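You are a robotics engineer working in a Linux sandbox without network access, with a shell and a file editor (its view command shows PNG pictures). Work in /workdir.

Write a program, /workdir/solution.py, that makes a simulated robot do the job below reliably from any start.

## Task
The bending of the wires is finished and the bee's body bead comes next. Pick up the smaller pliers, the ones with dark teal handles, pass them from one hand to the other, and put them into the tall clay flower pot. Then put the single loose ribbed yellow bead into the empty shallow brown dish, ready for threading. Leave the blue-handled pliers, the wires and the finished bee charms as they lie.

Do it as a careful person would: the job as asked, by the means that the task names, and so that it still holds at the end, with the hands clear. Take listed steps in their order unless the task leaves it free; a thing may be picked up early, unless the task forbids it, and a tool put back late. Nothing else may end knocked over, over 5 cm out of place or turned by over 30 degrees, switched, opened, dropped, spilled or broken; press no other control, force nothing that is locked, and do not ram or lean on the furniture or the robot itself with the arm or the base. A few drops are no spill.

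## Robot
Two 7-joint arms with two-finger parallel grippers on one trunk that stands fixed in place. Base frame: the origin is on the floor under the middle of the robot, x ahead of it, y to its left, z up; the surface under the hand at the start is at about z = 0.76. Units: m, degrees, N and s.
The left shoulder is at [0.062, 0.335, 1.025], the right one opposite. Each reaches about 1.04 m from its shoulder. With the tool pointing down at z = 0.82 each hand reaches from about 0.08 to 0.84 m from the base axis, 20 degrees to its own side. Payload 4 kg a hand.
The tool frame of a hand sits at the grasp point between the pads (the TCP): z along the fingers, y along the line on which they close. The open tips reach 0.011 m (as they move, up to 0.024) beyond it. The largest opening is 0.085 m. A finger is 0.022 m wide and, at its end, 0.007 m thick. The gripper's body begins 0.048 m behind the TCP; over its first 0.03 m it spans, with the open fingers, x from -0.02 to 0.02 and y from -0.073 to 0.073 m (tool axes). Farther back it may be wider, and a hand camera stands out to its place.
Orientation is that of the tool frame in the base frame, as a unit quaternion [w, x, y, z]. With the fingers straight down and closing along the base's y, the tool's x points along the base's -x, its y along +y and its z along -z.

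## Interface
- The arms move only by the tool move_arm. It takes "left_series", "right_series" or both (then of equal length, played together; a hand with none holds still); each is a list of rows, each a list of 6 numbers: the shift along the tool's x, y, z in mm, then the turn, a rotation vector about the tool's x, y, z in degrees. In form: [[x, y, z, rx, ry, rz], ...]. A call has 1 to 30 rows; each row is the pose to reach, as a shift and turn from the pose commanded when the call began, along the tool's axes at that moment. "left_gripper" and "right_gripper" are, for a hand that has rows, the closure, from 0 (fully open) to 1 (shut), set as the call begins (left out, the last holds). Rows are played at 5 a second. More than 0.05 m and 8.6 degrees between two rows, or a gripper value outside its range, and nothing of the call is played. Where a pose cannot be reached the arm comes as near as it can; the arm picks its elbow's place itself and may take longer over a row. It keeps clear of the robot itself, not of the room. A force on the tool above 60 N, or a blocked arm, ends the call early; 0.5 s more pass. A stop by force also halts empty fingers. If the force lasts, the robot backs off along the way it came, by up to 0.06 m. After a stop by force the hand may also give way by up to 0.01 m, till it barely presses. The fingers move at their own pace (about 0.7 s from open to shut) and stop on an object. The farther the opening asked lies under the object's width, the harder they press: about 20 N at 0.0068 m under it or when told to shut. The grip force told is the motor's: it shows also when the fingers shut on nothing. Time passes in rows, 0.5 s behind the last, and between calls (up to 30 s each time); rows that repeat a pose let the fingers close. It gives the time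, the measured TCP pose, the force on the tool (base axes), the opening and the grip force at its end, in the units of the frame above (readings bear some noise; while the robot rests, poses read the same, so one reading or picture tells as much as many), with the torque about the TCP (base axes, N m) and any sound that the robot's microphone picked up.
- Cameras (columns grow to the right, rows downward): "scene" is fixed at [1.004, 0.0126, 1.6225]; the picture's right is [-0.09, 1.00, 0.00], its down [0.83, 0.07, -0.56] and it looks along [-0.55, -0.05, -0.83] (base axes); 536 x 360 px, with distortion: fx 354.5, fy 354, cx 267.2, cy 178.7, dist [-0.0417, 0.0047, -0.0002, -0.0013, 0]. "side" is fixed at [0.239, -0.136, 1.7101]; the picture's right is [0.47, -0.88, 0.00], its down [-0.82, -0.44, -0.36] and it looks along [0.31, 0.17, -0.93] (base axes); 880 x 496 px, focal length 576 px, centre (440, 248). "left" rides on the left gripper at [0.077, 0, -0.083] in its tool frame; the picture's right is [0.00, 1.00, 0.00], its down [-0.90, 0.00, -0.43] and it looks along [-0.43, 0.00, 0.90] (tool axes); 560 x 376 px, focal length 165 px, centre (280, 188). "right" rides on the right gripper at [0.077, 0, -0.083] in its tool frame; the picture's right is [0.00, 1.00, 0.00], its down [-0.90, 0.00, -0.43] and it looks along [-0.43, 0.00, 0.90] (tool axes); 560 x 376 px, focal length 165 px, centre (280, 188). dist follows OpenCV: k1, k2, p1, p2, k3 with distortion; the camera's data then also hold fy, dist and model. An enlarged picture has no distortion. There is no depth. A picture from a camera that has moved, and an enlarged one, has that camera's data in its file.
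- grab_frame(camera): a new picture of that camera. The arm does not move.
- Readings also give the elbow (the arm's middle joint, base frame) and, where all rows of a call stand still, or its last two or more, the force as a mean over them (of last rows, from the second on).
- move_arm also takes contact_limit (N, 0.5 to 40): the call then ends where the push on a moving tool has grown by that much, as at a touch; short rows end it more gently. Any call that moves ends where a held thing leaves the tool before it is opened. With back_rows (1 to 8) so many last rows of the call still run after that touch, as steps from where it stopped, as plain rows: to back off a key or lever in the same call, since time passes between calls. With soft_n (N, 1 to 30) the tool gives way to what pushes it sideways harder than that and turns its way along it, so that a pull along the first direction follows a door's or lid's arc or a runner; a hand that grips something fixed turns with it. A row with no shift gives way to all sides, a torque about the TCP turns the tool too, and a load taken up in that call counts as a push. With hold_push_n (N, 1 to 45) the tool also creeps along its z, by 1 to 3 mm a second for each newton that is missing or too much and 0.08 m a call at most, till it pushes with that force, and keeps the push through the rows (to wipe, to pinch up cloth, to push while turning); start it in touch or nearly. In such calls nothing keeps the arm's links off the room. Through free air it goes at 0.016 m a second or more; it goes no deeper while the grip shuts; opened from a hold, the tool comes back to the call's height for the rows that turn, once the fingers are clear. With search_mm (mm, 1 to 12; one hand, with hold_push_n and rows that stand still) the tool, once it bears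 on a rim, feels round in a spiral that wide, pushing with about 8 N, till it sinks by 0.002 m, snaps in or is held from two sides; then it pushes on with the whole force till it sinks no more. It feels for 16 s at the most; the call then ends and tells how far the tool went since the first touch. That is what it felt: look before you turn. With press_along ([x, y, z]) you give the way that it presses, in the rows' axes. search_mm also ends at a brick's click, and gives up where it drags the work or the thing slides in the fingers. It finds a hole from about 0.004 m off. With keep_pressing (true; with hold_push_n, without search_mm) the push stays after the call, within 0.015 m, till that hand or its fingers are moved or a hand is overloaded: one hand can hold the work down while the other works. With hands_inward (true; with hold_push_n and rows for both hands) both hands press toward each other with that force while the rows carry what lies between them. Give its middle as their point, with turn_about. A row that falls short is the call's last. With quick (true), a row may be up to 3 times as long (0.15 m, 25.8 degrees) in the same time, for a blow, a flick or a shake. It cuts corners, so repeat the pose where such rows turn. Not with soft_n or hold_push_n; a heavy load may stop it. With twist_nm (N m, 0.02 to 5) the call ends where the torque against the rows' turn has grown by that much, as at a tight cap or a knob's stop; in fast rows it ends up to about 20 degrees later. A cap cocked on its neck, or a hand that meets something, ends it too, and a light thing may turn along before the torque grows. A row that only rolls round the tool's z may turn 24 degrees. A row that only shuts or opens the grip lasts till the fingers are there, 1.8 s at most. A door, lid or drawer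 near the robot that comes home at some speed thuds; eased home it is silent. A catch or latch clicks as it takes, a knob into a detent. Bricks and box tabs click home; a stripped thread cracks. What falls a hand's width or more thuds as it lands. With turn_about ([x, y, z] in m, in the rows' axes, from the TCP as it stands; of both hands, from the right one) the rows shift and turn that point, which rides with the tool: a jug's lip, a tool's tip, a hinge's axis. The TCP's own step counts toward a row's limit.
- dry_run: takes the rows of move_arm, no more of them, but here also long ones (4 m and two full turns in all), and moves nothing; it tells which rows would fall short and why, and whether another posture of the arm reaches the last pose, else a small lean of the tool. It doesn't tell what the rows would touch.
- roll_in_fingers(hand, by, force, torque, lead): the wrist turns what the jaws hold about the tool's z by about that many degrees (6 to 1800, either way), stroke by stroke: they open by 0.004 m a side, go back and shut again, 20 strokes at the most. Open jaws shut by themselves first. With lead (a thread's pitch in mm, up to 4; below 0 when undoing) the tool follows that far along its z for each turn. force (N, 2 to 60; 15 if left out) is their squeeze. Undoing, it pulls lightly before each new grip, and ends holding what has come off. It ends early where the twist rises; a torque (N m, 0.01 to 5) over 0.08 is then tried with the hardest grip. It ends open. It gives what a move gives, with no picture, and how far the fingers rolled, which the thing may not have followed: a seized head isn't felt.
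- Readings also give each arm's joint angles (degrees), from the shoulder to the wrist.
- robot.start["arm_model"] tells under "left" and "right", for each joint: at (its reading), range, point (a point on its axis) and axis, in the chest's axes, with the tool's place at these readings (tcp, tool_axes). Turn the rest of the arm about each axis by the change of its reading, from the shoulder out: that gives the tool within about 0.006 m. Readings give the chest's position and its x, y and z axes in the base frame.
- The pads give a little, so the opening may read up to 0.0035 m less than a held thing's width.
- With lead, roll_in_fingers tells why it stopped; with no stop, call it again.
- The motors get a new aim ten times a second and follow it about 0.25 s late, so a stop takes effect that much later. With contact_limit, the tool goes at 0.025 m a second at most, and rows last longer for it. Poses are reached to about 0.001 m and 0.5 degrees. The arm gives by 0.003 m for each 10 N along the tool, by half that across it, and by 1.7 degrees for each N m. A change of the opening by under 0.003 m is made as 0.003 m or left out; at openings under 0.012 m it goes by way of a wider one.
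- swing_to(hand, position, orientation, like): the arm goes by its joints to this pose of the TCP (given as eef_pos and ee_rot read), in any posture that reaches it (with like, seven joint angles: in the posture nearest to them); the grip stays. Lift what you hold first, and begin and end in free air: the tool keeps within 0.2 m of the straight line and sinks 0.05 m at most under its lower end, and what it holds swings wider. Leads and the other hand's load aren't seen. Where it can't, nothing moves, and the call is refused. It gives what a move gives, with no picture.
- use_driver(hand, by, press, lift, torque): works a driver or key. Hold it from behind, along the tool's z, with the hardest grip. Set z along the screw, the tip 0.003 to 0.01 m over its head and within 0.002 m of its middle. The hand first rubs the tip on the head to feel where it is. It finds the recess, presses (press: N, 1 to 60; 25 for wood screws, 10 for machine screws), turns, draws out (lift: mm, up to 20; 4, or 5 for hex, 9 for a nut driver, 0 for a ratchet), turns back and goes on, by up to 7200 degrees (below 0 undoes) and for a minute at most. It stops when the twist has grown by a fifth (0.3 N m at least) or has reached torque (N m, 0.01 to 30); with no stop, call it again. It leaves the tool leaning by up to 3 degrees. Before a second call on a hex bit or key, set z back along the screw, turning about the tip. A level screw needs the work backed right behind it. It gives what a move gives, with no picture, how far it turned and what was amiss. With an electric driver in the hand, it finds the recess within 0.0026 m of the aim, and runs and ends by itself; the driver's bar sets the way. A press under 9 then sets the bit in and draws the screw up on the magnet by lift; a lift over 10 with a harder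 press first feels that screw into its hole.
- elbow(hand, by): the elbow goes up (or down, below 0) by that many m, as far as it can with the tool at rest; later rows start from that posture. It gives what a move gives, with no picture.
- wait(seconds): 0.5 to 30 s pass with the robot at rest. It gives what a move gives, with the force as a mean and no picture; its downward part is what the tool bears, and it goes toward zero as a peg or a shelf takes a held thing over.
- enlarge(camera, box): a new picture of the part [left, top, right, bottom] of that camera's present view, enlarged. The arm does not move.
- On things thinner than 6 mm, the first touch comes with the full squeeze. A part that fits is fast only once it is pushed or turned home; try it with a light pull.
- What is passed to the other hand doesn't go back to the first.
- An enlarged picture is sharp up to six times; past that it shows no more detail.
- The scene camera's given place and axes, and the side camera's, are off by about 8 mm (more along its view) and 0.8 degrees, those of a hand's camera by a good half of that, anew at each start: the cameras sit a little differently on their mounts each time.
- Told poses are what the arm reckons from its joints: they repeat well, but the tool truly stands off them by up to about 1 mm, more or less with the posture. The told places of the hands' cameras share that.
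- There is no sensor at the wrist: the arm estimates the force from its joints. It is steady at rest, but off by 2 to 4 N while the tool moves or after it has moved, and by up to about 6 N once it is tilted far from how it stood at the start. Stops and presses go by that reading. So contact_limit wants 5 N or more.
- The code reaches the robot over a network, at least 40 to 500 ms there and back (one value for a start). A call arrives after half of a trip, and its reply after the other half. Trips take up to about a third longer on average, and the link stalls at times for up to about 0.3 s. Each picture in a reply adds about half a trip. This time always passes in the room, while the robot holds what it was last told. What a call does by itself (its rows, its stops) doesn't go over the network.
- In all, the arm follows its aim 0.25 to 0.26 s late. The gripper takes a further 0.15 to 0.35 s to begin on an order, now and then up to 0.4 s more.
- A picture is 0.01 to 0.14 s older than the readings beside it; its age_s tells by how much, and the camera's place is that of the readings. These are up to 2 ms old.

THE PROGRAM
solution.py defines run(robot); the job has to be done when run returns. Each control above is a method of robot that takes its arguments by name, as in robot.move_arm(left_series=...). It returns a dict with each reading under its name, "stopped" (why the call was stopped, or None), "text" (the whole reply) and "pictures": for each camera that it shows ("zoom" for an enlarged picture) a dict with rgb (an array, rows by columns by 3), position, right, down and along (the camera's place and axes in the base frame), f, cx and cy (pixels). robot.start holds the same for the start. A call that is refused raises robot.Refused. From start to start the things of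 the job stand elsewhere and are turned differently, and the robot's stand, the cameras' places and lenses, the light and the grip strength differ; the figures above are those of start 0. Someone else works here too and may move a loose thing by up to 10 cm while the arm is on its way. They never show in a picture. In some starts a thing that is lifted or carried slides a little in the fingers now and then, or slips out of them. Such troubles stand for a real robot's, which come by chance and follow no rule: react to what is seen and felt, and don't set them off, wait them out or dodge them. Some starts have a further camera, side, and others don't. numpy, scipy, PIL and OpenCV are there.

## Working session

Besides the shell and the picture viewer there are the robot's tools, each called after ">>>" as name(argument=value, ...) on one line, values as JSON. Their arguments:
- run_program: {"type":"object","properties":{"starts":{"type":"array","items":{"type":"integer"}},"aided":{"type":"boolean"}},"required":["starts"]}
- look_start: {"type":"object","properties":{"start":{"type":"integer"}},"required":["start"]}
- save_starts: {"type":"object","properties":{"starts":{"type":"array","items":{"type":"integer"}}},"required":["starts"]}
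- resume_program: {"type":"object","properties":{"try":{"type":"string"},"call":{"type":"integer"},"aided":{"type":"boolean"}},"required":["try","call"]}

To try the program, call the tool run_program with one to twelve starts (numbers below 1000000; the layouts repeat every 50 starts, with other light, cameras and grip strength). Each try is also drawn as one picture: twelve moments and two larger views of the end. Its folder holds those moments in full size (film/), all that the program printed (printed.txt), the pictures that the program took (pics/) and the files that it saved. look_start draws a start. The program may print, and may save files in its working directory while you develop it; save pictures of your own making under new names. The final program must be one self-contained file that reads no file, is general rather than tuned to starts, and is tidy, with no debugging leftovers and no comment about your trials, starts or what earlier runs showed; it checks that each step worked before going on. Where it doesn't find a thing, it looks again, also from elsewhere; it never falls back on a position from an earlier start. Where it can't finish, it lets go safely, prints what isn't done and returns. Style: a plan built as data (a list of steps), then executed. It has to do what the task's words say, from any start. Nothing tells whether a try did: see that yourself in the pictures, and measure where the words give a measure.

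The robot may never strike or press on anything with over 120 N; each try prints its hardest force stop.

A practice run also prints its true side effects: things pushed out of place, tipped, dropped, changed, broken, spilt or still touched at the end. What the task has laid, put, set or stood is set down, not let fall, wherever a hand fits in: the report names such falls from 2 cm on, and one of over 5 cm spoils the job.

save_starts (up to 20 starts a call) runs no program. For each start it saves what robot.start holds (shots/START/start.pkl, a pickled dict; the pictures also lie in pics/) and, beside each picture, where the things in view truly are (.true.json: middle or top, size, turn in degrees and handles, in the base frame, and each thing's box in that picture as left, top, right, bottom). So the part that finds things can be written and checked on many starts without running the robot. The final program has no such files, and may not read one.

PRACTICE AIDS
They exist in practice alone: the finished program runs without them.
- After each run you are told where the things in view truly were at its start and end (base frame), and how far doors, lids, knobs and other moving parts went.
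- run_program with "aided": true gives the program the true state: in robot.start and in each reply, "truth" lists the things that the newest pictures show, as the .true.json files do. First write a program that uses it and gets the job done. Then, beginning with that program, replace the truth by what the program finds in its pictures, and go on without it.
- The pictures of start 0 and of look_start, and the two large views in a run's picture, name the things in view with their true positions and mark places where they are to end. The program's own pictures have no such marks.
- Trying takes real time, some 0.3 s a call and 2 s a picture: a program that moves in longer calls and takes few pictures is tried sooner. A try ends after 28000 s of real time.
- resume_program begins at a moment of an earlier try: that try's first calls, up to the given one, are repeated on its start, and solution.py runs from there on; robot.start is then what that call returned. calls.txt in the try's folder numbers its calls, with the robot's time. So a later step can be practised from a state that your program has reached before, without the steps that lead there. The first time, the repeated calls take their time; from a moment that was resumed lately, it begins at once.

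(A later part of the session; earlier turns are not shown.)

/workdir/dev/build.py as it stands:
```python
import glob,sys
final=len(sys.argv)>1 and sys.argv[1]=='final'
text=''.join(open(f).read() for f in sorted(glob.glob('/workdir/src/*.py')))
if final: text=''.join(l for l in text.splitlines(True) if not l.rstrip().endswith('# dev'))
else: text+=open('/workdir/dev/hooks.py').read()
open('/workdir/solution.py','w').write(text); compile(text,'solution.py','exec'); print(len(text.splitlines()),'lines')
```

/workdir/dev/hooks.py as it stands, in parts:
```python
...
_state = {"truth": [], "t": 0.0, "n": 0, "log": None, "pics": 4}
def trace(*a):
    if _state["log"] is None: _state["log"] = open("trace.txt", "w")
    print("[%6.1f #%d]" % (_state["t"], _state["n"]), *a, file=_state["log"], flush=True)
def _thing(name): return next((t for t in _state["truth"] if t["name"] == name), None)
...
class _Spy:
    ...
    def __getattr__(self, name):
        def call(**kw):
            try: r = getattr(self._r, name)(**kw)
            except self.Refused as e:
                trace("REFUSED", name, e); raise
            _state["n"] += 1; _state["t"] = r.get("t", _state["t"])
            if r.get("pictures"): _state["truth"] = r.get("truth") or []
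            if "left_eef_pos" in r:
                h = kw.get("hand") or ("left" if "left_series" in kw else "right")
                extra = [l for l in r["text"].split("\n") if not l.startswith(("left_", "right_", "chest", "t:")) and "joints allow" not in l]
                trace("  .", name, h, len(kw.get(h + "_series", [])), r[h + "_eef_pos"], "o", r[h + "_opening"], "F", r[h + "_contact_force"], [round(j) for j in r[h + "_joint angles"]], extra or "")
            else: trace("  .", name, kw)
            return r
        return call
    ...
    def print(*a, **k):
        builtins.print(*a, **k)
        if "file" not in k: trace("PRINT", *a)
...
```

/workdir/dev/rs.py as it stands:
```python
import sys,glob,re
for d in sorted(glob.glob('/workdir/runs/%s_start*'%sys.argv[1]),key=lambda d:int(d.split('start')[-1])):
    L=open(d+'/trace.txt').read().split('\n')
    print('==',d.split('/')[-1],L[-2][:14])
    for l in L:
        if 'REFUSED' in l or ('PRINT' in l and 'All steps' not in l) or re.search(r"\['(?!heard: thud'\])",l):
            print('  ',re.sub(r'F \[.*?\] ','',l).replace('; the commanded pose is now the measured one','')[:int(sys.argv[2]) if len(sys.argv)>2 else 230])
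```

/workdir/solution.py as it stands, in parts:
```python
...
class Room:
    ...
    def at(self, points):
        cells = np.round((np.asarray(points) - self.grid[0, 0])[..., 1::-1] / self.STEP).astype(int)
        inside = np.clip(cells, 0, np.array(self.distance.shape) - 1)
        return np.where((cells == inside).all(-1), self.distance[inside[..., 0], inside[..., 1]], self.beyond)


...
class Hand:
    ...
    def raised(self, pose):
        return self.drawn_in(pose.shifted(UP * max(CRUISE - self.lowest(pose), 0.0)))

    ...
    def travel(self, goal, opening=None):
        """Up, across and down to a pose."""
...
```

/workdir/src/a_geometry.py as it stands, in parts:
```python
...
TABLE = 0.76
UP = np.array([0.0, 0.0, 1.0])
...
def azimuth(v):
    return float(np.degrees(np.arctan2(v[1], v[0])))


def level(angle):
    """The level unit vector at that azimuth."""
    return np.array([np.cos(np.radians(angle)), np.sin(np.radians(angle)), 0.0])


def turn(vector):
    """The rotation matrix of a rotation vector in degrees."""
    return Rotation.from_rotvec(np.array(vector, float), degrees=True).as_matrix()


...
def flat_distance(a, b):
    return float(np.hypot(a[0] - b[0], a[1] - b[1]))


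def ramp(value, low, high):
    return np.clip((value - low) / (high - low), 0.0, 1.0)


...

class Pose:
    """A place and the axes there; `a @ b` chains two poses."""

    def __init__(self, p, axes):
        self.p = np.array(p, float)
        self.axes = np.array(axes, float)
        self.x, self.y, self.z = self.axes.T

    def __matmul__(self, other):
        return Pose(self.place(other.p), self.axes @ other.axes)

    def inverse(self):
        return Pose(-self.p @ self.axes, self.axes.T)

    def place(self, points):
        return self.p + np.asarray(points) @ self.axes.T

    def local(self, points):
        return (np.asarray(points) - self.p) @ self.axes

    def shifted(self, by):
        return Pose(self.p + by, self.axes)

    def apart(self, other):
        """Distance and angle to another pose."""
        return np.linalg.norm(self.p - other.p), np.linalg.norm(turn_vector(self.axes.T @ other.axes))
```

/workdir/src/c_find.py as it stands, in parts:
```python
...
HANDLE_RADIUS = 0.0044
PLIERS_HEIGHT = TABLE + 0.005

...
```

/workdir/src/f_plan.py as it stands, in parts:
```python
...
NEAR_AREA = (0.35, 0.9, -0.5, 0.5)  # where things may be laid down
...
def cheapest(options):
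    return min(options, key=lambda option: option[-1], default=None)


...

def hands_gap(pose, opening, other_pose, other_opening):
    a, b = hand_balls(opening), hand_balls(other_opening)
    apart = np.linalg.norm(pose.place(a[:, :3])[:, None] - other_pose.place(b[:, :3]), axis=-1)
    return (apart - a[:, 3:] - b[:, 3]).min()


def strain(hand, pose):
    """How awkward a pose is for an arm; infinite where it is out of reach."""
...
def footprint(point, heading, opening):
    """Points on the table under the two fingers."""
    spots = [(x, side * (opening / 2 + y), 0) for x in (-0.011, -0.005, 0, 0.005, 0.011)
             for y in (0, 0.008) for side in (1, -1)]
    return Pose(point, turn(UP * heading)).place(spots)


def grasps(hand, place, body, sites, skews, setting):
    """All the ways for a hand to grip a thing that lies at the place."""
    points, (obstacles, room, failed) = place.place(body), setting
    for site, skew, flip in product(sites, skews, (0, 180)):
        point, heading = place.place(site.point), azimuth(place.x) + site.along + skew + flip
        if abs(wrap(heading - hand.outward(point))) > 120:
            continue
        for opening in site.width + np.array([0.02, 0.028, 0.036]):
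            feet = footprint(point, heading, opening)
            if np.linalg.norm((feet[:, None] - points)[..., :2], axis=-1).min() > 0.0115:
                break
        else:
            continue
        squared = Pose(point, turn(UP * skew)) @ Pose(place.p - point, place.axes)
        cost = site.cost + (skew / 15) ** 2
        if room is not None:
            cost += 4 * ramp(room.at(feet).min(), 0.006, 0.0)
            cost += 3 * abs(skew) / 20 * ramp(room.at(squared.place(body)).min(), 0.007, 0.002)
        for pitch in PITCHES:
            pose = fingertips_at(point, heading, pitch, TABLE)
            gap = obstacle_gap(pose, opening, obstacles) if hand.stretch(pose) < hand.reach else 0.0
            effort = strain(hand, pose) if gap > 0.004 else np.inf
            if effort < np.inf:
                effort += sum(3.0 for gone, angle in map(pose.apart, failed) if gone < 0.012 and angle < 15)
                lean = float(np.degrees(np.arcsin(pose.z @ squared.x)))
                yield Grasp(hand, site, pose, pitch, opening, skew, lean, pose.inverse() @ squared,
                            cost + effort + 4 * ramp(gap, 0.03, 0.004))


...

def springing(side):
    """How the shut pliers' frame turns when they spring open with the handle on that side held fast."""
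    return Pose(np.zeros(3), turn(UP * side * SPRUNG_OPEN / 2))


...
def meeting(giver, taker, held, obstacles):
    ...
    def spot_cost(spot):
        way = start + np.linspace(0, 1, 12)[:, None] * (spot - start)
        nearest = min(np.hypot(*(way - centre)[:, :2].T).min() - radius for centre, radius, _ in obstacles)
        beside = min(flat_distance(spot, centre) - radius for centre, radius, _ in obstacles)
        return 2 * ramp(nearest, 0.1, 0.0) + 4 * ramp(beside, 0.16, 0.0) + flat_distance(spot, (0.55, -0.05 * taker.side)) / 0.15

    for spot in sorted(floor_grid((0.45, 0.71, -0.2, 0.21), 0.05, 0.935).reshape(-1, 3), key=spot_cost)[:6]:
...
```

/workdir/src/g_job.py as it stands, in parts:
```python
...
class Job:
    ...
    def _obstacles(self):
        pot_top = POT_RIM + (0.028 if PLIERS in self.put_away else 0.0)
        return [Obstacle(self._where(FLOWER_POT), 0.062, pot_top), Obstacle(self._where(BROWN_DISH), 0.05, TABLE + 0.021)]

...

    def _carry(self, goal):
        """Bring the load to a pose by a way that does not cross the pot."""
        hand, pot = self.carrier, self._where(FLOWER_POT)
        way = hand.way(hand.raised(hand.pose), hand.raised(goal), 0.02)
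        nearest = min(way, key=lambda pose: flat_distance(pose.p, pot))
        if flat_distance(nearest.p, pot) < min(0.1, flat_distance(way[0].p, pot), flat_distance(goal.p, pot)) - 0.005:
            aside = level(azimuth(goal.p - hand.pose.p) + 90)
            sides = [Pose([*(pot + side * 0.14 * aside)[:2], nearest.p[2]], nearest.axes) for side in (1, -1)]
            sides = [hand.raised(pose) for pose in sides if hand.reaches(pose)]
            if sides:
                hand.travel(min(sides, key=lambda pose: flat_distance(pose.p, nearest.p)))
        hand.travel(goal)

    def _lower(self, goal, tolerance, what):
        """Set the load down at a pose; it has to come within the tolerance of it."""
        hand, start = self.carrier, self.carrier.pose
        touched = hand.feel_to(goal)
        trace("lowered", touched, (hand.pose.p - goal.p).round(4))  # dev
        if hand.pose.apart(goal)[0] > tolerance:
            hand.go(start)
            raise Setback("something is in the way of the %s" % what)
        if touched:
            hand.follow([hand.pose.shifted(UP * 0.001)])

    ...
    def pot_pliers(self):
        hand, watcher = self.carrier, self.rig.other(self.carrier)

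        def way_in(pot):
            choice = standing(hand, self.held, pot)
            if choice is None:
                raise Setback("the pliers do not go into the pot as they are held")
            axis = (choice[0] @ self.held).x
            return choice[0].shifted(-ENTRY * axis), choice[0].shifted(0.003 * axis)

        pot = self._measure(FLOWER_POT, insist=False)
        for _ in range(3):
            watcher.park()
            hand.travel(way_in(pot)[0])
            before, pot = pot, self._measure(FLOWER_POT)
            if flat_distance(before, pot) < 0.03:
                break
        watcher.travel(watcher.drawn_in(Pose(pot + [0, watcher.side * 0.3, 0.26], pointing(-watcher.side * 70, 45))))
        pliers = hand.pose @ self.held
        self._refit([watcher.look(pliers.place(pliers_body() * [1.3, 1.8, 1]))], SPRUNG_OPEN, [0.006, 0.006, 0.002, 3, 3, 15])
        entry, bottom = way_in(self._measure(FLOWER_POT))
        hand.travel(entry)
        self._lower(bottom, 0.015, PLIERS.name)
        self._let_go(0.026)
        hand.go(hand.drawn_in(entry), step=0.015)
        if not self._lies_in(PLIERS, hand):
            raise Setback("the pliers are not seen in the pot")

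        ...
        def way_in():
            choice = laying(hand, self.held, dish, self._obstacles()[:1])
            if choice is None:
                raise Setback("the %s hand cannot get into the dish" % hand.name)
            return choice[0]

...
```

```bash
cd /workdir && sed -n 1,60p runs/011_start21/trace.txt | cut -c1-260 | grep -n "" | sed -n 20,60p; echo; ls runs/011_start21/pics | head -40
```

```text
20:[  22.9 #9] spot teal pliers [(array([ 0.862, -0.17 ]), 0, 0.81), (array([ 0.744, -0.199]), 208, 0.49)]
21:[  22.9 #9]     teal pliers [ 0.8614 -0.1708  0.765 ] -1 1.0 hinge [ 3.  1. -1.] handle [-54.  -9.  -0.] half [-29.  18.  -1.] axis [-0.01 -0.   -1.  ] now 22.6
22:[  22.9 #10]   . enlarge {'camera': 'left', 'box': [219, 52, 467, 218]}
23:[  22.9 #10] spot flower pot [(array([0.5  , 0.282]), 0, 1.0)]
24:[  22.9 #10]     flower pot [0.5001 0.2818 0.76  ] 0 None err [0.1 0.8]
25:[  22.9 #10] grasp right Site(point=array([0., 0., 0.]), along=0.0, width=0.0145, cost=0.0) 22 0.050499999999999996 -8 21.999999999999996 1.0371039563718822
26:[  26.6 #11]   . move_arm right 10 [0.8584, -0.1705, 0.8271] o 0.0851 F [0.1, -0.4, 0.2] [16, 70, 6, 29, 3, 60, -24] 
27:[  26.6 #12]   . enlarge {'camera': 'right', 'box': [125, 110, 429, 314]}
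28:[  26.6 #12] spot teal pliers [(array([ 0.863, -0.171]), 0, 0.68), (array([ 0.742, -0.139]), 152, 0.49)]
29:[  26.6 #12]     teal pliers [ 0.8617 -0.1727  0.765 ] -3 1.0 hinge [ 2.  3. -1.] handle [-54.  -9.  -0.] half [-30.  19.  -1.] axis [-0.01 -0.   -1.  ] now 22.6
30:[  28.4 #13]   . move_arm right 4 [0.8593, -0.1722, 0.8084] o 0.0502 F [1.1, 0.6, 0.7] [16, 71, 6, 30, 4, 58, -25] 
31:[  30.3 #14]   . move_arm right 6 [0.859, -0.172, 0.7866] o 0.0502 F [0.1, -1.1, 1.5] [16, 73, 6, 32, 4, 56, -25] 
32:[  32.3 #15]   . move_arm right 5 [0.8599, -0.1714, 0.7936] o 0.0 F [0.0, -1.6, 1.8] [16, 72, 6, 32, 4, 56, -25] ['heard: thud', 'stopped in row 1 (right hand): the held thing left the tool; the commanded pose is now the measured one']
33:[  32.3 #15] gripped 0.0 [0.0009 0.0009 0.0066]
34:[  32.3 #15] PRINT pick up the teal pliers: the fingers did not close on the teal pliers as they should
35:[  34.3 #16]   . move_arm right 5 [0.86, -0.1713, 0.7933] o 0.0261 F [1.6, -1.6, 1.2] [16, 72, 6, 32, 4, 56, -25] 
36:[  34.3 #16] STEP pick up the teal pliers
37:[  36.2 #17]   . move_arm right 5 [0.8499, -0.1745, 0.9368] o 0.0261 F [0.3, -1.0, 0.5] [15, 65, 6, 21, 3, 73, -23] 
38:[  38.8 #18]   . move_arm right 6 [0.7961, -0.1858, 0.9467] o 0.0851 F [-0.8, 0.5, 0.5] [10, 52, -2, 46, 2, 62, 0] 
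39:[  38.8 #19]   . enlarge {'camera': 'right', 'box': [132, 58, 422, 252]}
40:[  38.8 #19] spot teal pliers [(array([ 0.861, -0.174]), 344, 0.76)]
41:[  38.8 #19]     teal pliers [ 0.8619 -0.173   0.765 ] -12 1.0 hinge [ 1.  2. -1.] handle [-56.  -9.  -0.] half [-31.  19.  -1.] axis [-0.01 -0.   -1.  ] now 22.6
42:[  38.8 #20]   . enlarge {'camera': 'left', 'box': [219, 52, 467, 218]}
43:[  38.8 #20] spot flower pot [(array([0.501, 0.282]), 0, 1.0)]
44:[  38.8 #20]     flower pot [0.5005 0.2816 0.76  ] 0 None err [0.5 0.6]
45:[  38.8 #20] grasp right Site(point=array([0., 0., 0.]), along=0.0, width=0.0145, cost=0.0) 22 0.0425 4 22.000000000000004 3.7979713279941163
46:[  42.3 #21]   . move_arm right 10 [0.8589, -0.1729, 0.827] o 0.0851 F [0.1, 0.1, -1.7] [16, 70, 6, 30, 3, 60, -24] 
47:[  42.3 #22]   . enlarge {'camera': 'right', 'box': [124, 110, 429, 315]}
48:[  42.3 #22] spot teal pliers [(array([ 0.863, -0.176]), 344, 0.67), (array([ 0.736, -0.164]), 184, 0.47)]
49:[  42.3 #22]     teal pliers [ 0.8605 -0.1735  0.765 ] -13 1.0 hinge [ 2.  3. -1.] handle [-55.  -9.  -0.] half [-30.  19.  -1.] axis [-0.01 -0.   -1.  ] now 22.6
50:[  44.2 #23]   . move_arm right 4 [0.8582, -0.173, 0.8088] o 0.0429 F [-0.7, -1.2, 0.4] [16, 71, 6, 31, 3, 58, -24] 
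51:[  46.0 #24]   . move_arm right 6 [0.8578, -0.1728, 0.7867] o 0.0429 F [0.8, -1.0, -0.2] [16, 72, 6, 32, 3, 55, -24] 
52:[  48.3 #25]   . move_arm right 5 [0.8582, -0.1725, 0.7883] o 0.0145 F [1.1, 0.4, 1.8] [16, 72, 6, 32, 3, 55, -25] 
53:[  48.3 #25] gripped 0.0145 [0.0005 0.0006 0.0013]
54:[  48.3 #25] STEP pass the pliers to the other hand
55:[  53.9 #26]   . move_arm right 24 [0.6079, -0.1162, 0.9466] o 0.0139 F [1.7, 0.9, 2.3] [2, 54, -7, 50, -28, 92, -63] 
56:[  57.6 #27]   . move_arm left 15 [0.5857, -0.0507, 1.1584] o 0.0851 F [0.8, 0.3, 1.7] [28, 24, -12, 64, 5, 60, -72] 
57:[  57.6 #28]   . enlarge {'camera': 'left', 'box': [179, 159, 286, 231]}
58:[  57.6 #28]     held pliers [ 0.5993 -0.0989  0.9331] -54 1.0 hinge [ 1. -1. -1.] handle [-58.  -1.  -0.] half [-34.  10.  -1.] axis [-0.02 -0.03 -1.  ] now 0.0
59:[  59.3 #29]   . move_arm left 4 [0.5671, -0.0309, 1.0629] o 0.0851 F [-0.9, -0.3, 2.5] [30, 22, -8, 84, 8, 42, -78] 
60:[  59.3 #30]   . enlarge {'camera': 'left', 'box': [204, 164, 353, 264]}

000_left.json
000_left.png
000_right.json
000_right.png
000_scene.json
000_scene.png
000_side.json
000_side.png
001_zoom.json
001_zoom.png
002_zoom.json
002_zoom.png
007_zoom.json
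007_zoom.png
008_zoom.json
008_zoom.png
009_zoom.json
009_zoom.png
011_zoom.json
011_zoom.png
012_zoom.json
012_zoom.png
015_zoom.json
015_zoom.png
024_zoom.json
024_zoom.png
025_zoom.json
025_zoom.png
027_zoom.json
027_zoom.png
035_zoom.json
035_zoom.png
038_zoom.json
038_zoom.png
048_zoom.json
048_zoom.png
051_zoom.json
051_zoom.png
052_zoom.json
052_zoom.png
```

```bash
cd /workdir && for d in runs/011_start20 runs/013_start44; do echo == $d; grep -n -E "grasp|gripped|STEP|PRINT|thud|teal pliers \[0|held pliers" $d/trace.txt | cut -c1-250 | head -40; done
```

```text
== runs/011_start20
1:[   0.0 #0] STEP look the table over
17:[  18.1 #7] STEP pick up the teal pliers
25:[  23.1 #10] grasp right Site(point=array([-0.038, -0.023,  0.   ]), along=29.0, width=0.0096, cost=1.0) 42 0.0296 -6 35.81958034432535 3.8380393606865932
33:[  36.5 #15] gripped 0.0088 [ 0.0008 -0.0006 -0.0001]
34:[  36.5 #15] STEP bring the pliers within easy reach
39:[  49.8 #18] STEP pick up the teal pliers
48:[  55.8 #22] grasp right Site(point=array([0., 0., 0.]), along=0.0, width=0.0145, cost=0.0) 0 0.0425 4 0.0 0.8809619436855168
53:[  60.9 #24] PRINT pick up the teal pliers: the teal pliers did not stay in place
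54:[  60.9 #24] STEP pick up the teal pliers
63:[  66.4 #28] grasp right Site(point=array([0., 0., 0.]), along=0.0, width=0.0145, cost=0.0) 0 0.0425 0 0.0 0.00030695755365394464
71:[  76.9 #33] gripped 0.0149 [ 0.0006 -0.0004 -0.0002]
72:[  76.9 #33] STEP pass the pliers to the other hand
73:[  82.6 #34]   . move_arm right 25 [0.4915, -0.1651, 0.9646] o 0.0 F [-0.3, 2.3, -1.0] [-61, 56, -78, 130, -18, 1, 87] ['heard: thud, thud', 'stopped in row 25 (right hand): the held thing left the tool; the commanded pose is now the measured one'
75:[  84.1 #35] PRINT pass the pliers to the other hand: it slipped out of the right hand
77:[  86.5 #36] STEP pick up the teal pliers
89:[  95.2 #42] grasp right Site(point=array([0., 0., 0.]), along=0.0, width=0.0145, cost=0.0) 0 0.0425 4 0.0 0.1748265355131948
97:[ 106.5 #47] gripped 0.0149 [-0.0008  0.0001  0.0003]
98:[ 106.5 #47] STEP pass the pliers to the other hand
103:[ 115.2 #51]     held pliers [ 0.4992 -0.1513  0.9385] -119 0.998109640831758 hinge [ 2. -0. -6.] handle [-55.   0.  -3.] half [-32.  10.  -4.] axis [-0.04 -0.04 -1.  ] now -0.0
106:[ 118.0 #53]     held pliers [ 0.4996 -0.1508  0.9379] -119 0.9987325728770595 hinge [ 2. -0. -5.] handle [-55.   0.  -3.] half [-32.  10.  -4.] axis [-0.02 -0.03 -1.  ] now -0.0
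111:[ 128.6 #57]   . move_arm right 5 [0.4924, -0.1648, 0.9445] o 0.0428 F [-0.6, 1.7, -0.9] [-59, 57, -74, 130, 38, -2, 33] ['heard: thud']
114:[ 134.2 #59] STEP put the pliers into the pot
124:[ 143.0 #64]     held pliers [0.5935 0.0915 0.9488] -56 1.0 hinge [ 1.  0. -4.] handle [-55. -12.  -4.] half [-31.  17.  -4.] axis [ 0.    0.01 -1.  ] now 22.6
140:[ 167.8 #73] STEP pick up the loose bead
149:[ 174.7 #77] grasp right Site(point=array([0., 0., 0.]), along=90.0, width=0.0195, cost=2.0) 12 0.0395 0 1.5032673472795307e-15 2.476029056436982
157:[ 187.4 #82] gripped 0.02 [ 0.0002 -0.0003  0.0004]
158:[ 187.4 #82] STEP put the bead into the dish
177:[ 205.7 #92] STEP draw the hands back
179:[ 208.1 #93] PRINT All steps are done.
== runs/013_start44
1:[   0.0 #0] STEP look the table over
17:[  17.5 #7] STEP pick up the teal pliers
25:[  21.3 #10] grasp right Site(point=array([0., 0., 0.]), along=0.0, width=0.0145, cost=0.0) 22 0.050499999999999996 -8 22.0 1.2340246576424208
30:[  25.5 #12] PRINT pick up the teal pliers: the teal pliers did not stay in place
31:[  25.5 #12] STEP pick up the teal pliers
40:[  30.2 #16] grasp right Site(point=array([0., 0., 0.]), along=0.0, width=0.0145, cost=0.0) 18 0.0425 0 18.000000000000004 0.16000000005794535
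48:[  39.5 #21] gripped 0.0144 [ 0.0008 -0.0003 -0.    ]
49:[  39.5 #21] STEP pass the pliers to the other hand
50:[  43.1 #22]   . move_arm right 25 [0.7317, -0.1811, 0.9605] o 0.0 F [0.3, -2.0, 0.4] [3, 61, -7, 24, -13, 94, -37] ['heard: thud, thud', 'stopped in row 16 (right hand): the held thing left the tool; the commanded pose is now the measured one']
52:[  44.4 #23] PRINT pass the pliers to the other hand: it slipped out of the right hand
54:[  46.6 #24] STEP pick up the teal pliers
66:[  54.9 #30] grasp right Site(point=array([0., 0., 0.]), along=0.0, width=0.0145, cost=0.0) 0 0.0425 4 0.0 0.19202340444533295
74:[  64.4 #35] gripped 0.0144 [ 0.     -0.0008  0.0004]
75:[  64.4 #35] STEP pass the pliers to the other hand
79:[  73.5 #38]     held pliers [ 0.599  -0.0474  0.9383] -58 1.0 hinge [ 3. -0. -1.] handle [-55.   1.  -0.] half [-31.  11.  -1.] axis [-0.02 -0.04 -1.  ] now -0.0
82:[  75.2 #40]     held pliers [ 0.5985 -0.0475  0.9367] -58 1.0 hinge [ 1.  1. -1.] handle [-56.   1.  -0.] half [-33.  12.  -1.] axis [-0.01 -0.02 -1.  ] now -0.0
87:[  84.2 #44]   . move_arm right 5 [0.6086, -0.0644, 0.9444] o 0.0428 F [1.4, -1.5, -2.7] [-5, 68, -27, 41, -30, 96, -68] ['heard: thud']
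90:[  89.9 #46] STEP put the pliers into the pot
100:[  98.2 #51]     held pliers [0.3321 0.1852 0.949 ] 64 0.9962264150943396 hinge [ 1. -0.  0.] handle [-56. -13.   1.] half [-31.  16.  -1.] axis [-0.   -0.03 -1.  ] now 22.6
116:[ 120.8 #60] STEP pick up the loose bead
125:[ 126.0 #64] grasp right Site(point=array([0., 0., 0.]), along=0.0, width=0.0105, cost=0.0) 0 0.0305 0 0.0 0.23545780980425682
133:[ 136.0 #69] gripped 0.0112 [-0.     -0.0006 -0.0001]
134:[ 136.0 #69] STEP put the bead into the dish
153:[ 152.0 #79] STEP draw the hands back
155:[ 154.7 #80] PRINT All steps are done.
```

```bash
cd /workdir && cat > dev/gs.py <<'EOF'
import sys,glob,re
rows=[]
for run in sys.argv[1:]:
  for d in sorted(glob.glob('/workdir/runs/%s_start*'%run),key=lambda d:int(d.split('start')[-1])):
    cur=None
    for l in open(d+'/trace.txt'):
        m=re.search(r'grasp (\w+) Site\(point=array\((.*?)\), along=(\S+), width=(\S+), cost=\S+\) (\S+) (\S+) (\S+) (\S+) (\S+)',l)
        if m: cur=dict(s=d.split('/')[-1],hand=m[1],w=float(m[4]),along=float(m[3]),pitch=int(m[5]),op=float(m[6]),skew=int(m[7]),lean=float(m[8]),cost=float(m[9]),out='',hinge='')
        m=re.search(r'teal pliers \[.*hinge (\[.*?\]).*axis \[.* (\S+)\s*\]',l)
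        if m and cur and 'g' not in cur: cur['hinge']=m[1]+m[2]
        m=re.search(r'gripped (\S+) \[(.*)\]',l)
        if m: cur['g']=float(m[1]); cur['dz']=float(m[2].split()[-1]); rows.append(cur)
        if 'PRINT' in l and 'All steps' not in l and cur and 'g' in cur and not cur['out'] and ('slipped' in l or 'close on' in l or 'stay in the' in l): cur['out']=l.split('PRINT')[1].strip()[:70]
for r in sorted(rows,key=lambda r:(r['w'],abs(r['skew']),r['lean'])):
    if r['w'] in (0.0145,0.0096) or r['out']: print('%-12s %s w%.4f p%3d op%.4f sk%3d lean%4.0f c%.1f g%.4f dz%.4f %s %s'%(r['s'],r['hand'][0],r['w'],r['pitch'],r['op'],r['skew'],r['lean'],r['cost'],r['g'],r['dz'],r['hinge'],r['out']))
EOF
python3 dev/gs.py 009 010 011 012 013
```

```text
011_start23  r w0.0096 p 22 op0.0296 sk  0 lean  19 c1.2 g0.0087 dz-0.0001 [-1.  2. -1.]-1. 
010_start12  r w0.0096 p 30 op0.0296 sk  0 lean  26 c1.5 g0.0088 dz-0.0003 [ 2. -1. -1.]-1. 
010_start12  r w0.0096 p 34 op0.0296 sk  0 lean  29 c1.6 g0.0088 dz0.0001 [ 2. -0. -1.]-1. bring the pliers within easy reach: it slipped out of the right hand
012_start36  r w0.0096 p 50 op0.0296 sk  6 lean -42 c2.5 g0.0089 dz0.0009 [-1. -1. -1.]-1. 
011_start20  r w0.0096 p 42 op0.0296 sk -6 lean  36 c3.8 g0.0088 dz-0.0001 [ 2. -0. -1.]-1. 
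013_start45  r w0.0096 p 38 op0.0376 sk-12 lean -33 c3.4 g0.0088 dz0.0001 [-1. -3. -1.]-1. 
012_start33  r w0.0096 p 42 op0.0376 sk-12 lean  36 c4.8 g0.0092 dz-0.0007 [ 5. -3. -1.]-1. 
009_start3   r w0.0096 p 46 op0.0376 sk-12 lean  39 c4.7 g0.0087 dz-0.0000 [-2. -1. -1.]-1. pick up the teal pliers: it slipped out of the right hand
011_start19  r w0.0096 p 50 op0.0376 sk 12 lean  42 c3.1 g0.0088 dz0.0010 [-3.  2. -1.]-1. 
009_start3   r w0.0096 p 54 op0.0376 sk 12 lean  45 c4.7 g0.0087 dz0.0005 [-2. -2. -1.]-1. 
012_start42  r w0.0096 p 54 op0.0376 sk-18 lean -45 c7.5 g0.0088 dz0.0010 [-1. -3. -1.]-1. 
009_start16  r w0.0096 p 54 op0.0376 sk-18 lean -45 c6.9 g0.0089 dz0.0016 [ 0.  0. -1.]-1. 
009_start35  r w0.0096 p 54 op0.0456 sk-24 lean -45 c9.3 g0.0087 dz0.0013 [-1. -3. -1.]-1. 
012_start40  r w0.0145 p 34 op0.0425 sk  0 lean -34 c0.6 g0.0145 dz0.0003 [-2. -0. -1.]-1. 
010_start6   r w0.0145 p 22 op0.0425 sk  0 lean -22 c0.4 g0.0144 dz0.0000 [-0.  2. -1.]1. 
010_start5   r w0.0145 p 18 op0.0425 sk  0 lean -18 c0.2 g0.0144 dz0.0005 [-1. -3. -1.]-1. 
011_start24  r w0.0145 p 12 op0.0425 sk  0 lean -12 c0.1 g0.0145 dz0.0004 [ 1. -2. -1.]-1. 
009_start1   r w0.0145 p  0 op0.0425 sk  0 lean   0 c0.0 g0.0143 dz0.0001 [-2.  2. -1.]-1. 
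009_start3   r w0.0145 p  0 op0.0425 sk  0 lean   0 c0.3 g0.0143 dz0.0003 [-2. -1. -1.]-1. 
009_start16  r w0.0145 p  0 op0.0425 sk  0 lean   0 c0.1 g0.0144 dz-0.0001 [ 1.  1. -1.]-1. 
009_start35  r w0.0145 p  0 op0.0425 sk  0 lean   0 c0.2 g0.0151 dz-0.0001 [ 1. -1. -1.]-1. 
010_start12  r w0.0145 p  0 op0.0425 sk  0 lean   0 c0.6 g0.0144 dz0.0002 [ 0.  0. -1.]-1. pass the pliers to the other hand: it slipped out of the right hand
010_start12  r w0.0145 p  0 op0.0425 sk  0 lean   0 c0.1 g0.0144 dz-0.0005 [-1.  1. -1.]-1. 
011_start18  r w0.0145 p  0 op0.0425 sk  0 lean   0 c0.0 g0.0148 dz-0.0005 [ 1. -1. -1.]-1. 
011_start20  r w0.0145 p  0 op0.0425 sk  0 lean   0 c0.0 g0.0149 dz-0.0002 [-1.  0. -1.]-1. pass the pliers to the other hand: it slipped out of the right hand
011_start23  r w0.0145 p  0 op0.0425 sk  0 lean   0 c1.3 g0.0148 dz0.0000 [ 1.  3. -1.]-1. 
011_start26  r w0.0145 p  0 op0.0425 sk  0 lean   0 c0.0 g0.0143 dz0.0001 [-1. -0. -1.]-1. 
012_start42  r w0.0145 p  0 op0.0425 sk  0 lean   0 c0.2 g0.0145 dz-0.0003 [ 0. -2. -1.]-1. 
013_start45  r w0.0145 p  0 op0.0425 sk  0 lean   0 c0.2 g0.0148 dz0.0001 [ 1. -1. -1.]-1. 
010_start4   r w0.0145 p  6 op0.0425 sk  0 lean   6 c0.1 g0.0000 dz0.0004 [ 8. 52. -1.]-1. pick up the teal pliers: the fingers did not close on the teal pliers 
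012_start41  r w0.0145 p 12 op0.0425 sk  0 lean  12 c0.1 g0.0144 dz0.0003 [ 3.  3. -1.]-1. 
013_start44  r w0.0145 p 18 op0.0425 sk  0 lean  18 c0.2 g0.0144 dz-0.0000 [-1.  0. -1.]-1. pass the pliers to the other hand: it slipped out of the right hand
012_start32  r w0.0145 p 38 op0.0425 sk  4 lean -38 c0.9 g0.0144 dz0.0002 [-1. -0. -1.]-1. 
009_start2   r w0.0145 p 38 op0.0425 sk  4 lean -38 c0.8 g0.0144 dz-0.0001 [-2. -2. -1.]-1. 
012_start37  r w0.0145 p 34 op0.0425 sk -4 lean -34 c1.2 g0.0144 dz0.0002 [-0. -2. -1.]-1. 
010_start6   r w0.0145 p 30 op0.0425 sk -4 lean -30 c1.4 g0.0144 dz0.0001 [-2. -1. -1.]-1. pass the pliers to the other hand: it slipped out of the right hand
013_start43  r w0.0145 p 12 op0.0425 sk  4 lean -12 c0.2 g0.0144 dz0.0005 [-1. -1. -1.]-1. 
011_start29  r w0.0145 p 12 op0.0425 sk  4 lean -12 c1.5 g0.0143 dz0.0001 [-2. -0. -1.]-1. 
010_start8   r w0.0145 p  0 op0.0425 sk  4 lean   0 c0.5 g0.0152 dz0.0000 [ 2.  1. -1.]-1. 
010_start12  r w0.0145 p  0 op0.0425 sk -4 lean   0 c0.2 g0.0000 dz-0.0005 [-4. -7. -1.]-1. pick up the teal pliers: the fingers did not close on the teal pliers 
011_start19  r w0.0145 p  0 op0.0425 sk  4 lean   0 c1.5 g0.0143 dz0.0004 [-1. -2. -1.]-1. 
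011_start20  r w0.0145 p  0 op0.0425 sk  4 lean   0 c0.2 g0.0149 dz0.0003 [-1.  1. -1.]-1. 
011_start27  r w0.0145 p  0 op0.0425 sk -4 lean   0 c0.1 g0.0145 dz0.0001 [-1.  1. -1.]-1. 
012_start30  r w0.0145 p  0 op0.0425 sk -4 lean   0 c4.1 g0.0144 dz-0.0004 [ 0. -0. -1.]-1. 
012_start31  r w0.0145 p  0 op0.0425 sk -4 lean   0 c0.2 g0.0144 dz-0.0006 [-1.  1. -1.]-1. 
012_start36  r w0.0145 p  0 op0.0425 sk -4 lean   0 c1.1 g0.0143 dz0.0004 [-2.  0. -1.]-1. 
013_start44  r w0.0145 p  0 op0.0425 sk  4 lean   0 c0.2 g0.0144 dz0.0004 [-0.  0. -1.]-1. 
010_start4   r w0.0145 p 22 op0.0425 sk -4 lean  22 c0.9 g0.0144 dz-0.0002 [ 1.  0. -1.]-1. 
013_start47  r w0.0145 p 22 op0.0425 sk -4 lean  22 c0.3 g0.0145 dz0.0001 [-0.  2. -1.]-1. 
010_start15  r w0.0145 p 22 op0.0425 sk  4 lean  22 c0.6 g0.0143 dz0.0018 [ 2.  1. -1.]-1. 
011_start21  r w0.0145 p 22 op0.0425 sk  4 lean  22 c3.8 g0.0145 dz0.0013 [ 2.  3. -1.]-1. 
011_start18  r w0.0145 p 42 op0.0505 sk  6 lean  42 c1.6 g0.0144 dz0.0011 [ 0. -2. -1.]-1. 
011_start28  r w0.0145 p 42 op0.0505 sk -6 lean  42 c1.4 g0.0144 dz0.0023 [ 2. -2. -1.]-1. 
012_start34  r w0.0145 p 38 op0.0505 sk -8 lean -38 c3.4 g0.0145 dz0.0003 [-0.  1. -1.]-1. 
013_start49  r w0.0145 p 38 op0.0505 sk  8 lean -38 c2.9 g0.0143 dz0.0002 [-1. -2. -1.]-1. 
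010_start13  r w0.0145 p 22 op0.0505 sk  8 lean -22 c2.1 g0.0144 dz0.0003 [-1. -1. -1.]-1. 
010_start11  r w0.0145 p 18 op0.0505 sk  8 lean -18 c0.4 g0.0144 dz0.0014 [-0.  2. -1.]-1. 
009_start1   r w0.0145 p  0 op0.0505 sk -8 lean   0 c0.3 g0.0143 dz0.0008 [-2.  1. -1.]-1. pass the pliers to the other hand: it slipped out of the right hand
010_start8   r w0.0145 p  0 op0.0505 sk  8 lean   0 c0.3 g0.0083 dz0.0001 [ 1.  1. -1.]-1. pick up the teal pliers: the fingers did not close on the teal pliers 
010_start10  r w0.0145 p  0 op0.0505 sk  8 lean   0 c1.0 g0.0144 dz0.0002 [-0. -0. -1.]-1. 
011_start22  r w0.0145 p  0 op0.0505 sk -8 lean   0 c0.3 g0.0156 dz0.0005 [ 2. -1. -1.]-1. 
011_start28  r w0.0145 p  0 op0.0505 sk -8 lean   0 c0.3 g0.0156 dz-0.0006 [ 3. -2. -1.]-1. 
012_start33  r w0.0145 p  0 op0.0505 sk  8 lean   0 c1.6 g0.0149 dz0.0003 [ 4. -0. -1.]-1. 
010_start9   r w0.0145 p  6 op0.0505 sk  8 lean   6 c0.4 g0.0156 dz0.0003 [ 3.  0. -1.]-1. 
011_start25  r w0.0145 p  6 op0.0505 sk  8 lean   6 c0.6 g0.0145 dz-0.0001 [-1.  1. -1.]-1. 
012_start38  r w0.0145 p  6 op0.0505 sk -8 lean   6 c0.6 g0.0143 dz0.0007 [-1.  2. -1.]-1. 
013_start48  r w0.0145 p  6 op0.0505 sk -8 lean   6 c0.5 g0.0144 dz-0.0001 [ 3. -2. -1.]-1. 
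010_start17  r w0.0145 p 18 op0.0505 sk -8 lean  18 c0.4 g0.0145 dz-0.0000 [ 0. -1. -1.]-1. 
010_start6   r w0.0145 p 22 op0.0505 sk  8 lean  22 c1.1 g0.0000 dz0.0056 [ 4.  0. -1.]1. pick up the teal pliers: the fingers did not close on the teal pliers 
011_start21  r w0.0145 p 22 op0.0505 sk -8 lean  22 c1.0 g0.0000 dz0.0066 [ 2.  3. -1.]-1. pick up the teal pliers: the fingers did not close on the teal pliers 
010_start6   r w0.0145 p 22 op0.0505 sk  8 lean  22 c3.9 g0.0000 dz-0.0002 [ 5. -4. -1.]1. pick up the teal pliers: the fingers did not close on the teal pliers 
010_start14  r w0.0145 p 30 op0.0505 sk 12 lean -30 c1.1 g0.0143 dz0.0006 [-2. -0. -1.]-1. 
013_start46  r w0.0145 p 22 op0.0505 sk-12 lean  22 c1.9 g0.0143 dz0.0004 [-0. -1. -1.]-1. 
009_start7   r w0.0145 p 22 op0.0505 sk-12 lean  22 c1.2 g0.0144 dz0.0003 [-1. -1. -1.]-1. 
010_start15  r w0.0145 p 22 op0.0505 sk 12 lean  22 c1.7 g0.0143 dz0.0007 [ 2.  1. -1.]-1. pass the pliers to the other hand: it slipped out of the right hand
012_start39  r w0.0145 p 22 op0.0505 sk 12 lean  22 c1.2 g0.0143 dz0.0005 [-2. -2. -1.]-1. 
```

```bash
cd /workdir && cp -r src src_bak_013 && python3 - <<'EOF'
import re
def sub(f,a,b):
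    s=open(f).read(); assert s.count(a)==1,(f,a,s.count(a)); open(f,'w').write(s.replace(a,b))
sub('src/c_find.py','PLIERS_HEIGHT = TABLE + 0.005','PLIERS_HEIGHT = TABLE + HANDLE_RADIUS')
sub('src/f_plan.py','''        for opening in site.width + np.array([0.02, 0.028, 0.036]):
            feet = footprint(point, heading, opening)
            if np.linalg.norm((feet[:, None] - points)[..., :2], axis=-1).min() > 0.0115:
                break
        else:
            continue
        squared = Pose(point, turn(UP * skew)) @ Pose(place.p - point, place.axes)
        cost = site.cost + (skew / 15) ** 2
        if room is not None:
            cost += 4 * ramp(room.at(feet).min(), 0.006, 0.0)
            cost += 3 * abs(skew) / 20 * ramp(room.at(squared.place(body)).min(), 0.007, 0.002)
''','''        openings = []
        for spare in (0.02, 0.028, 0.036):
            feet = footprint(point, heading, site.width + spare)
            if np.linalg.norm((feet[:, None] - points)[..., :2], axis=-1).min() > 0.0115:
                crowding = 0.0 if room is None else 4 * ramp(room.at(feet).min(), 0.006, 0.0)
                openings.append((site.width + spare, crowding + 30 * (spare - 0.02)))
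        if not openings:
            continue
        opening, cost = cheapest(openings)
        cost += site.cost + (skew / 15) ** 2
        squared = Pose(point, turn(UP * skew)) @ Pose(place.p - point, place.axes)
        if room is not None:
            cost += 3 * abs(skew) / 20 * ramp(room.at(squared.place(body)).min(), 0.007, 0.002)
''')
sub('src/f_plan.py','''def springing(side):''','''def detour(hand, goal, obstacles):
    """Poses to go through so that a load on its way to the goal passes beside the obstacles, not over them."""
    way = hand.way(hand.raised(hand.pose), hand.raised(goal), 0.02)
    aside = level(azimuth(goal.p - hand.pose.p) + 90)

    def cost(corners):
        total, places = 0.1 * len(corners), [pose.p for pose in (way[0], *corners, way[-1])]
        for a, b in zip(places, places[1:]):
            gaps = side_gaps(np.linspace(a, b, 20), obstacles)
            total += flat_distance(a, b) * (1 + 6 * ramp(gaps, 0.07, 0.0).mean())
        return total

    corners = [pose.shifted(shift * aside) for pose, shift in product(way[1:-1:2], (0.07, -0.07, 0.14, -0.14))]
    return min([[]] + [[pose] for pose in corners if is_in(NEAR_AREA, pose.p) and strain(hand, pose) < 3], key=cost)


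def springing(side):''')
sub('src/f_plan.py','''def hands_gap(''','''def side_gaps(points, obstacles):
    """How far beside the nearest obstacle each point is."""
    return np.min([np.linalg.norm((points - centre)[..., :2], axis=-1) - radius for centre, radius, _ in obstacles], 0)


def hands_gap(''')
sub('src/f_plan.py','''        way = start + np.linspace(0, 1, 12)[:, None] * (spot - start)
        nearest = min(np.hypot(*(way - centre)[:, :2].T).min() - radius for centre, radius, _ in obstacles)
        beside = min(flat_distance(spot, centre) - radius for centre, radius, _ in obstacles)
        return 2 * ramp(nearest, 0.1, 0.0) + 4 * ramp(beside, 0.16, 0.0) + flat_distance(spot, (0.55, -0.05 * taker.side)) / 0.15
''','''        gaps = side_gaps(np.linspace(start, spot, 12), obstacles)
        return (2 * ramp(gaps.min(), 0.1, 0.0) + 4 * ramp(gaps[-1], 0.16, 0.0)
                + flat_distance(spot, (0.55, -0.05 * taker.side)) / 0.15)
''')
sub('src/a_geometry.py','''class Pose:''','''def is_in(area, point):
    return area[0] <= point[0] <= area[1] and area[2] <= point[1] <= area[3]


class Pose:''')
s=open('src/g_job.py').read()
a=s.index('    def _carry(self, goal):'); b=s.index('    def _lower(')
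s=s[:a]+'''    def _carry(self, goal):
        for pose in detour(self.carrier, goal, self._obstacles()) + [goal]:
            trace("carry", pose.p.round(3))  # dev
            self.carrier.travel(pose)

'''+s[b:]
s=s.replace('''            hand.travel(way_in(pot)[0])
''','''            self._carry(way_in(pot)[0])
''')
open('src/g_job.py','w').write(s)

sub('dev/hooks.py','''        def call(**kw):
            try:''','''        def call(**kw):
            for i, (step, hand, frac, least) in enumerate(INJECT):
                rows = kw.get(hand + "_series", [])
                if name == "move_arm" and step in _state.get("step", "") and len(rows) >= least and hand + "_gripper" not in kw:
                    del INJECT[i]
                    self._r.move_arm(**{hand + "_series": rows[:max(int(len(rows) * frac), 1)]})
                    self._r.move_arm(**{hand + "_series": [[0] * 6] * 5, hand + "_gripper": 0.65})
                    r = dict(self._r.move_arm(**{hand + "_series": [[0] * 6] * 6, hand + "_gripper": 1.0}))
                    r["stopped"] = "injected"; _state["n"] += 3
                    trace("INJECTED drop at", r[hand + "_eef_pos"])
                    return r
            try:''')
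sub('dev/hooks.py','''def trace(*a):
''','''def trace(*a):
    if a[0] == "STEP": _state["step"] = a[1]
''')
open('dev/build.py','w').write('''import glob,sys
final=len(sys.argv)>1 and sys.argv[1]=='final'
text=''.join(open(f).read() for f in sorted(glob.glob('/workdir/src/*.py')))
if final: text=''.join(l for l in text.splitlines(True) if not l.rstrip().endswith('# dev'))
else: text+='\\nINJECT = []\\n'+open('/workdir/dev/hooks.py').read()+'\\n'.join(sys.argv[1:])+'\\n'
open('/workdir/solution.py','w').write(text); compile(text,'solution.py','exec'); print(len(text.splitlines()),'lines')
''')
EOF
sed -i "s/if 'REFUSED' in l or/if 'REFUSED' in l or 'INJECTED' in l or/" dev/rs.py
python3 dev/build.py 'INJECT += [("into the pot", "left", 0.35, 6), ("bead into the dish", "right", 0.6, 6)]'
```

```text
1501 lines
```

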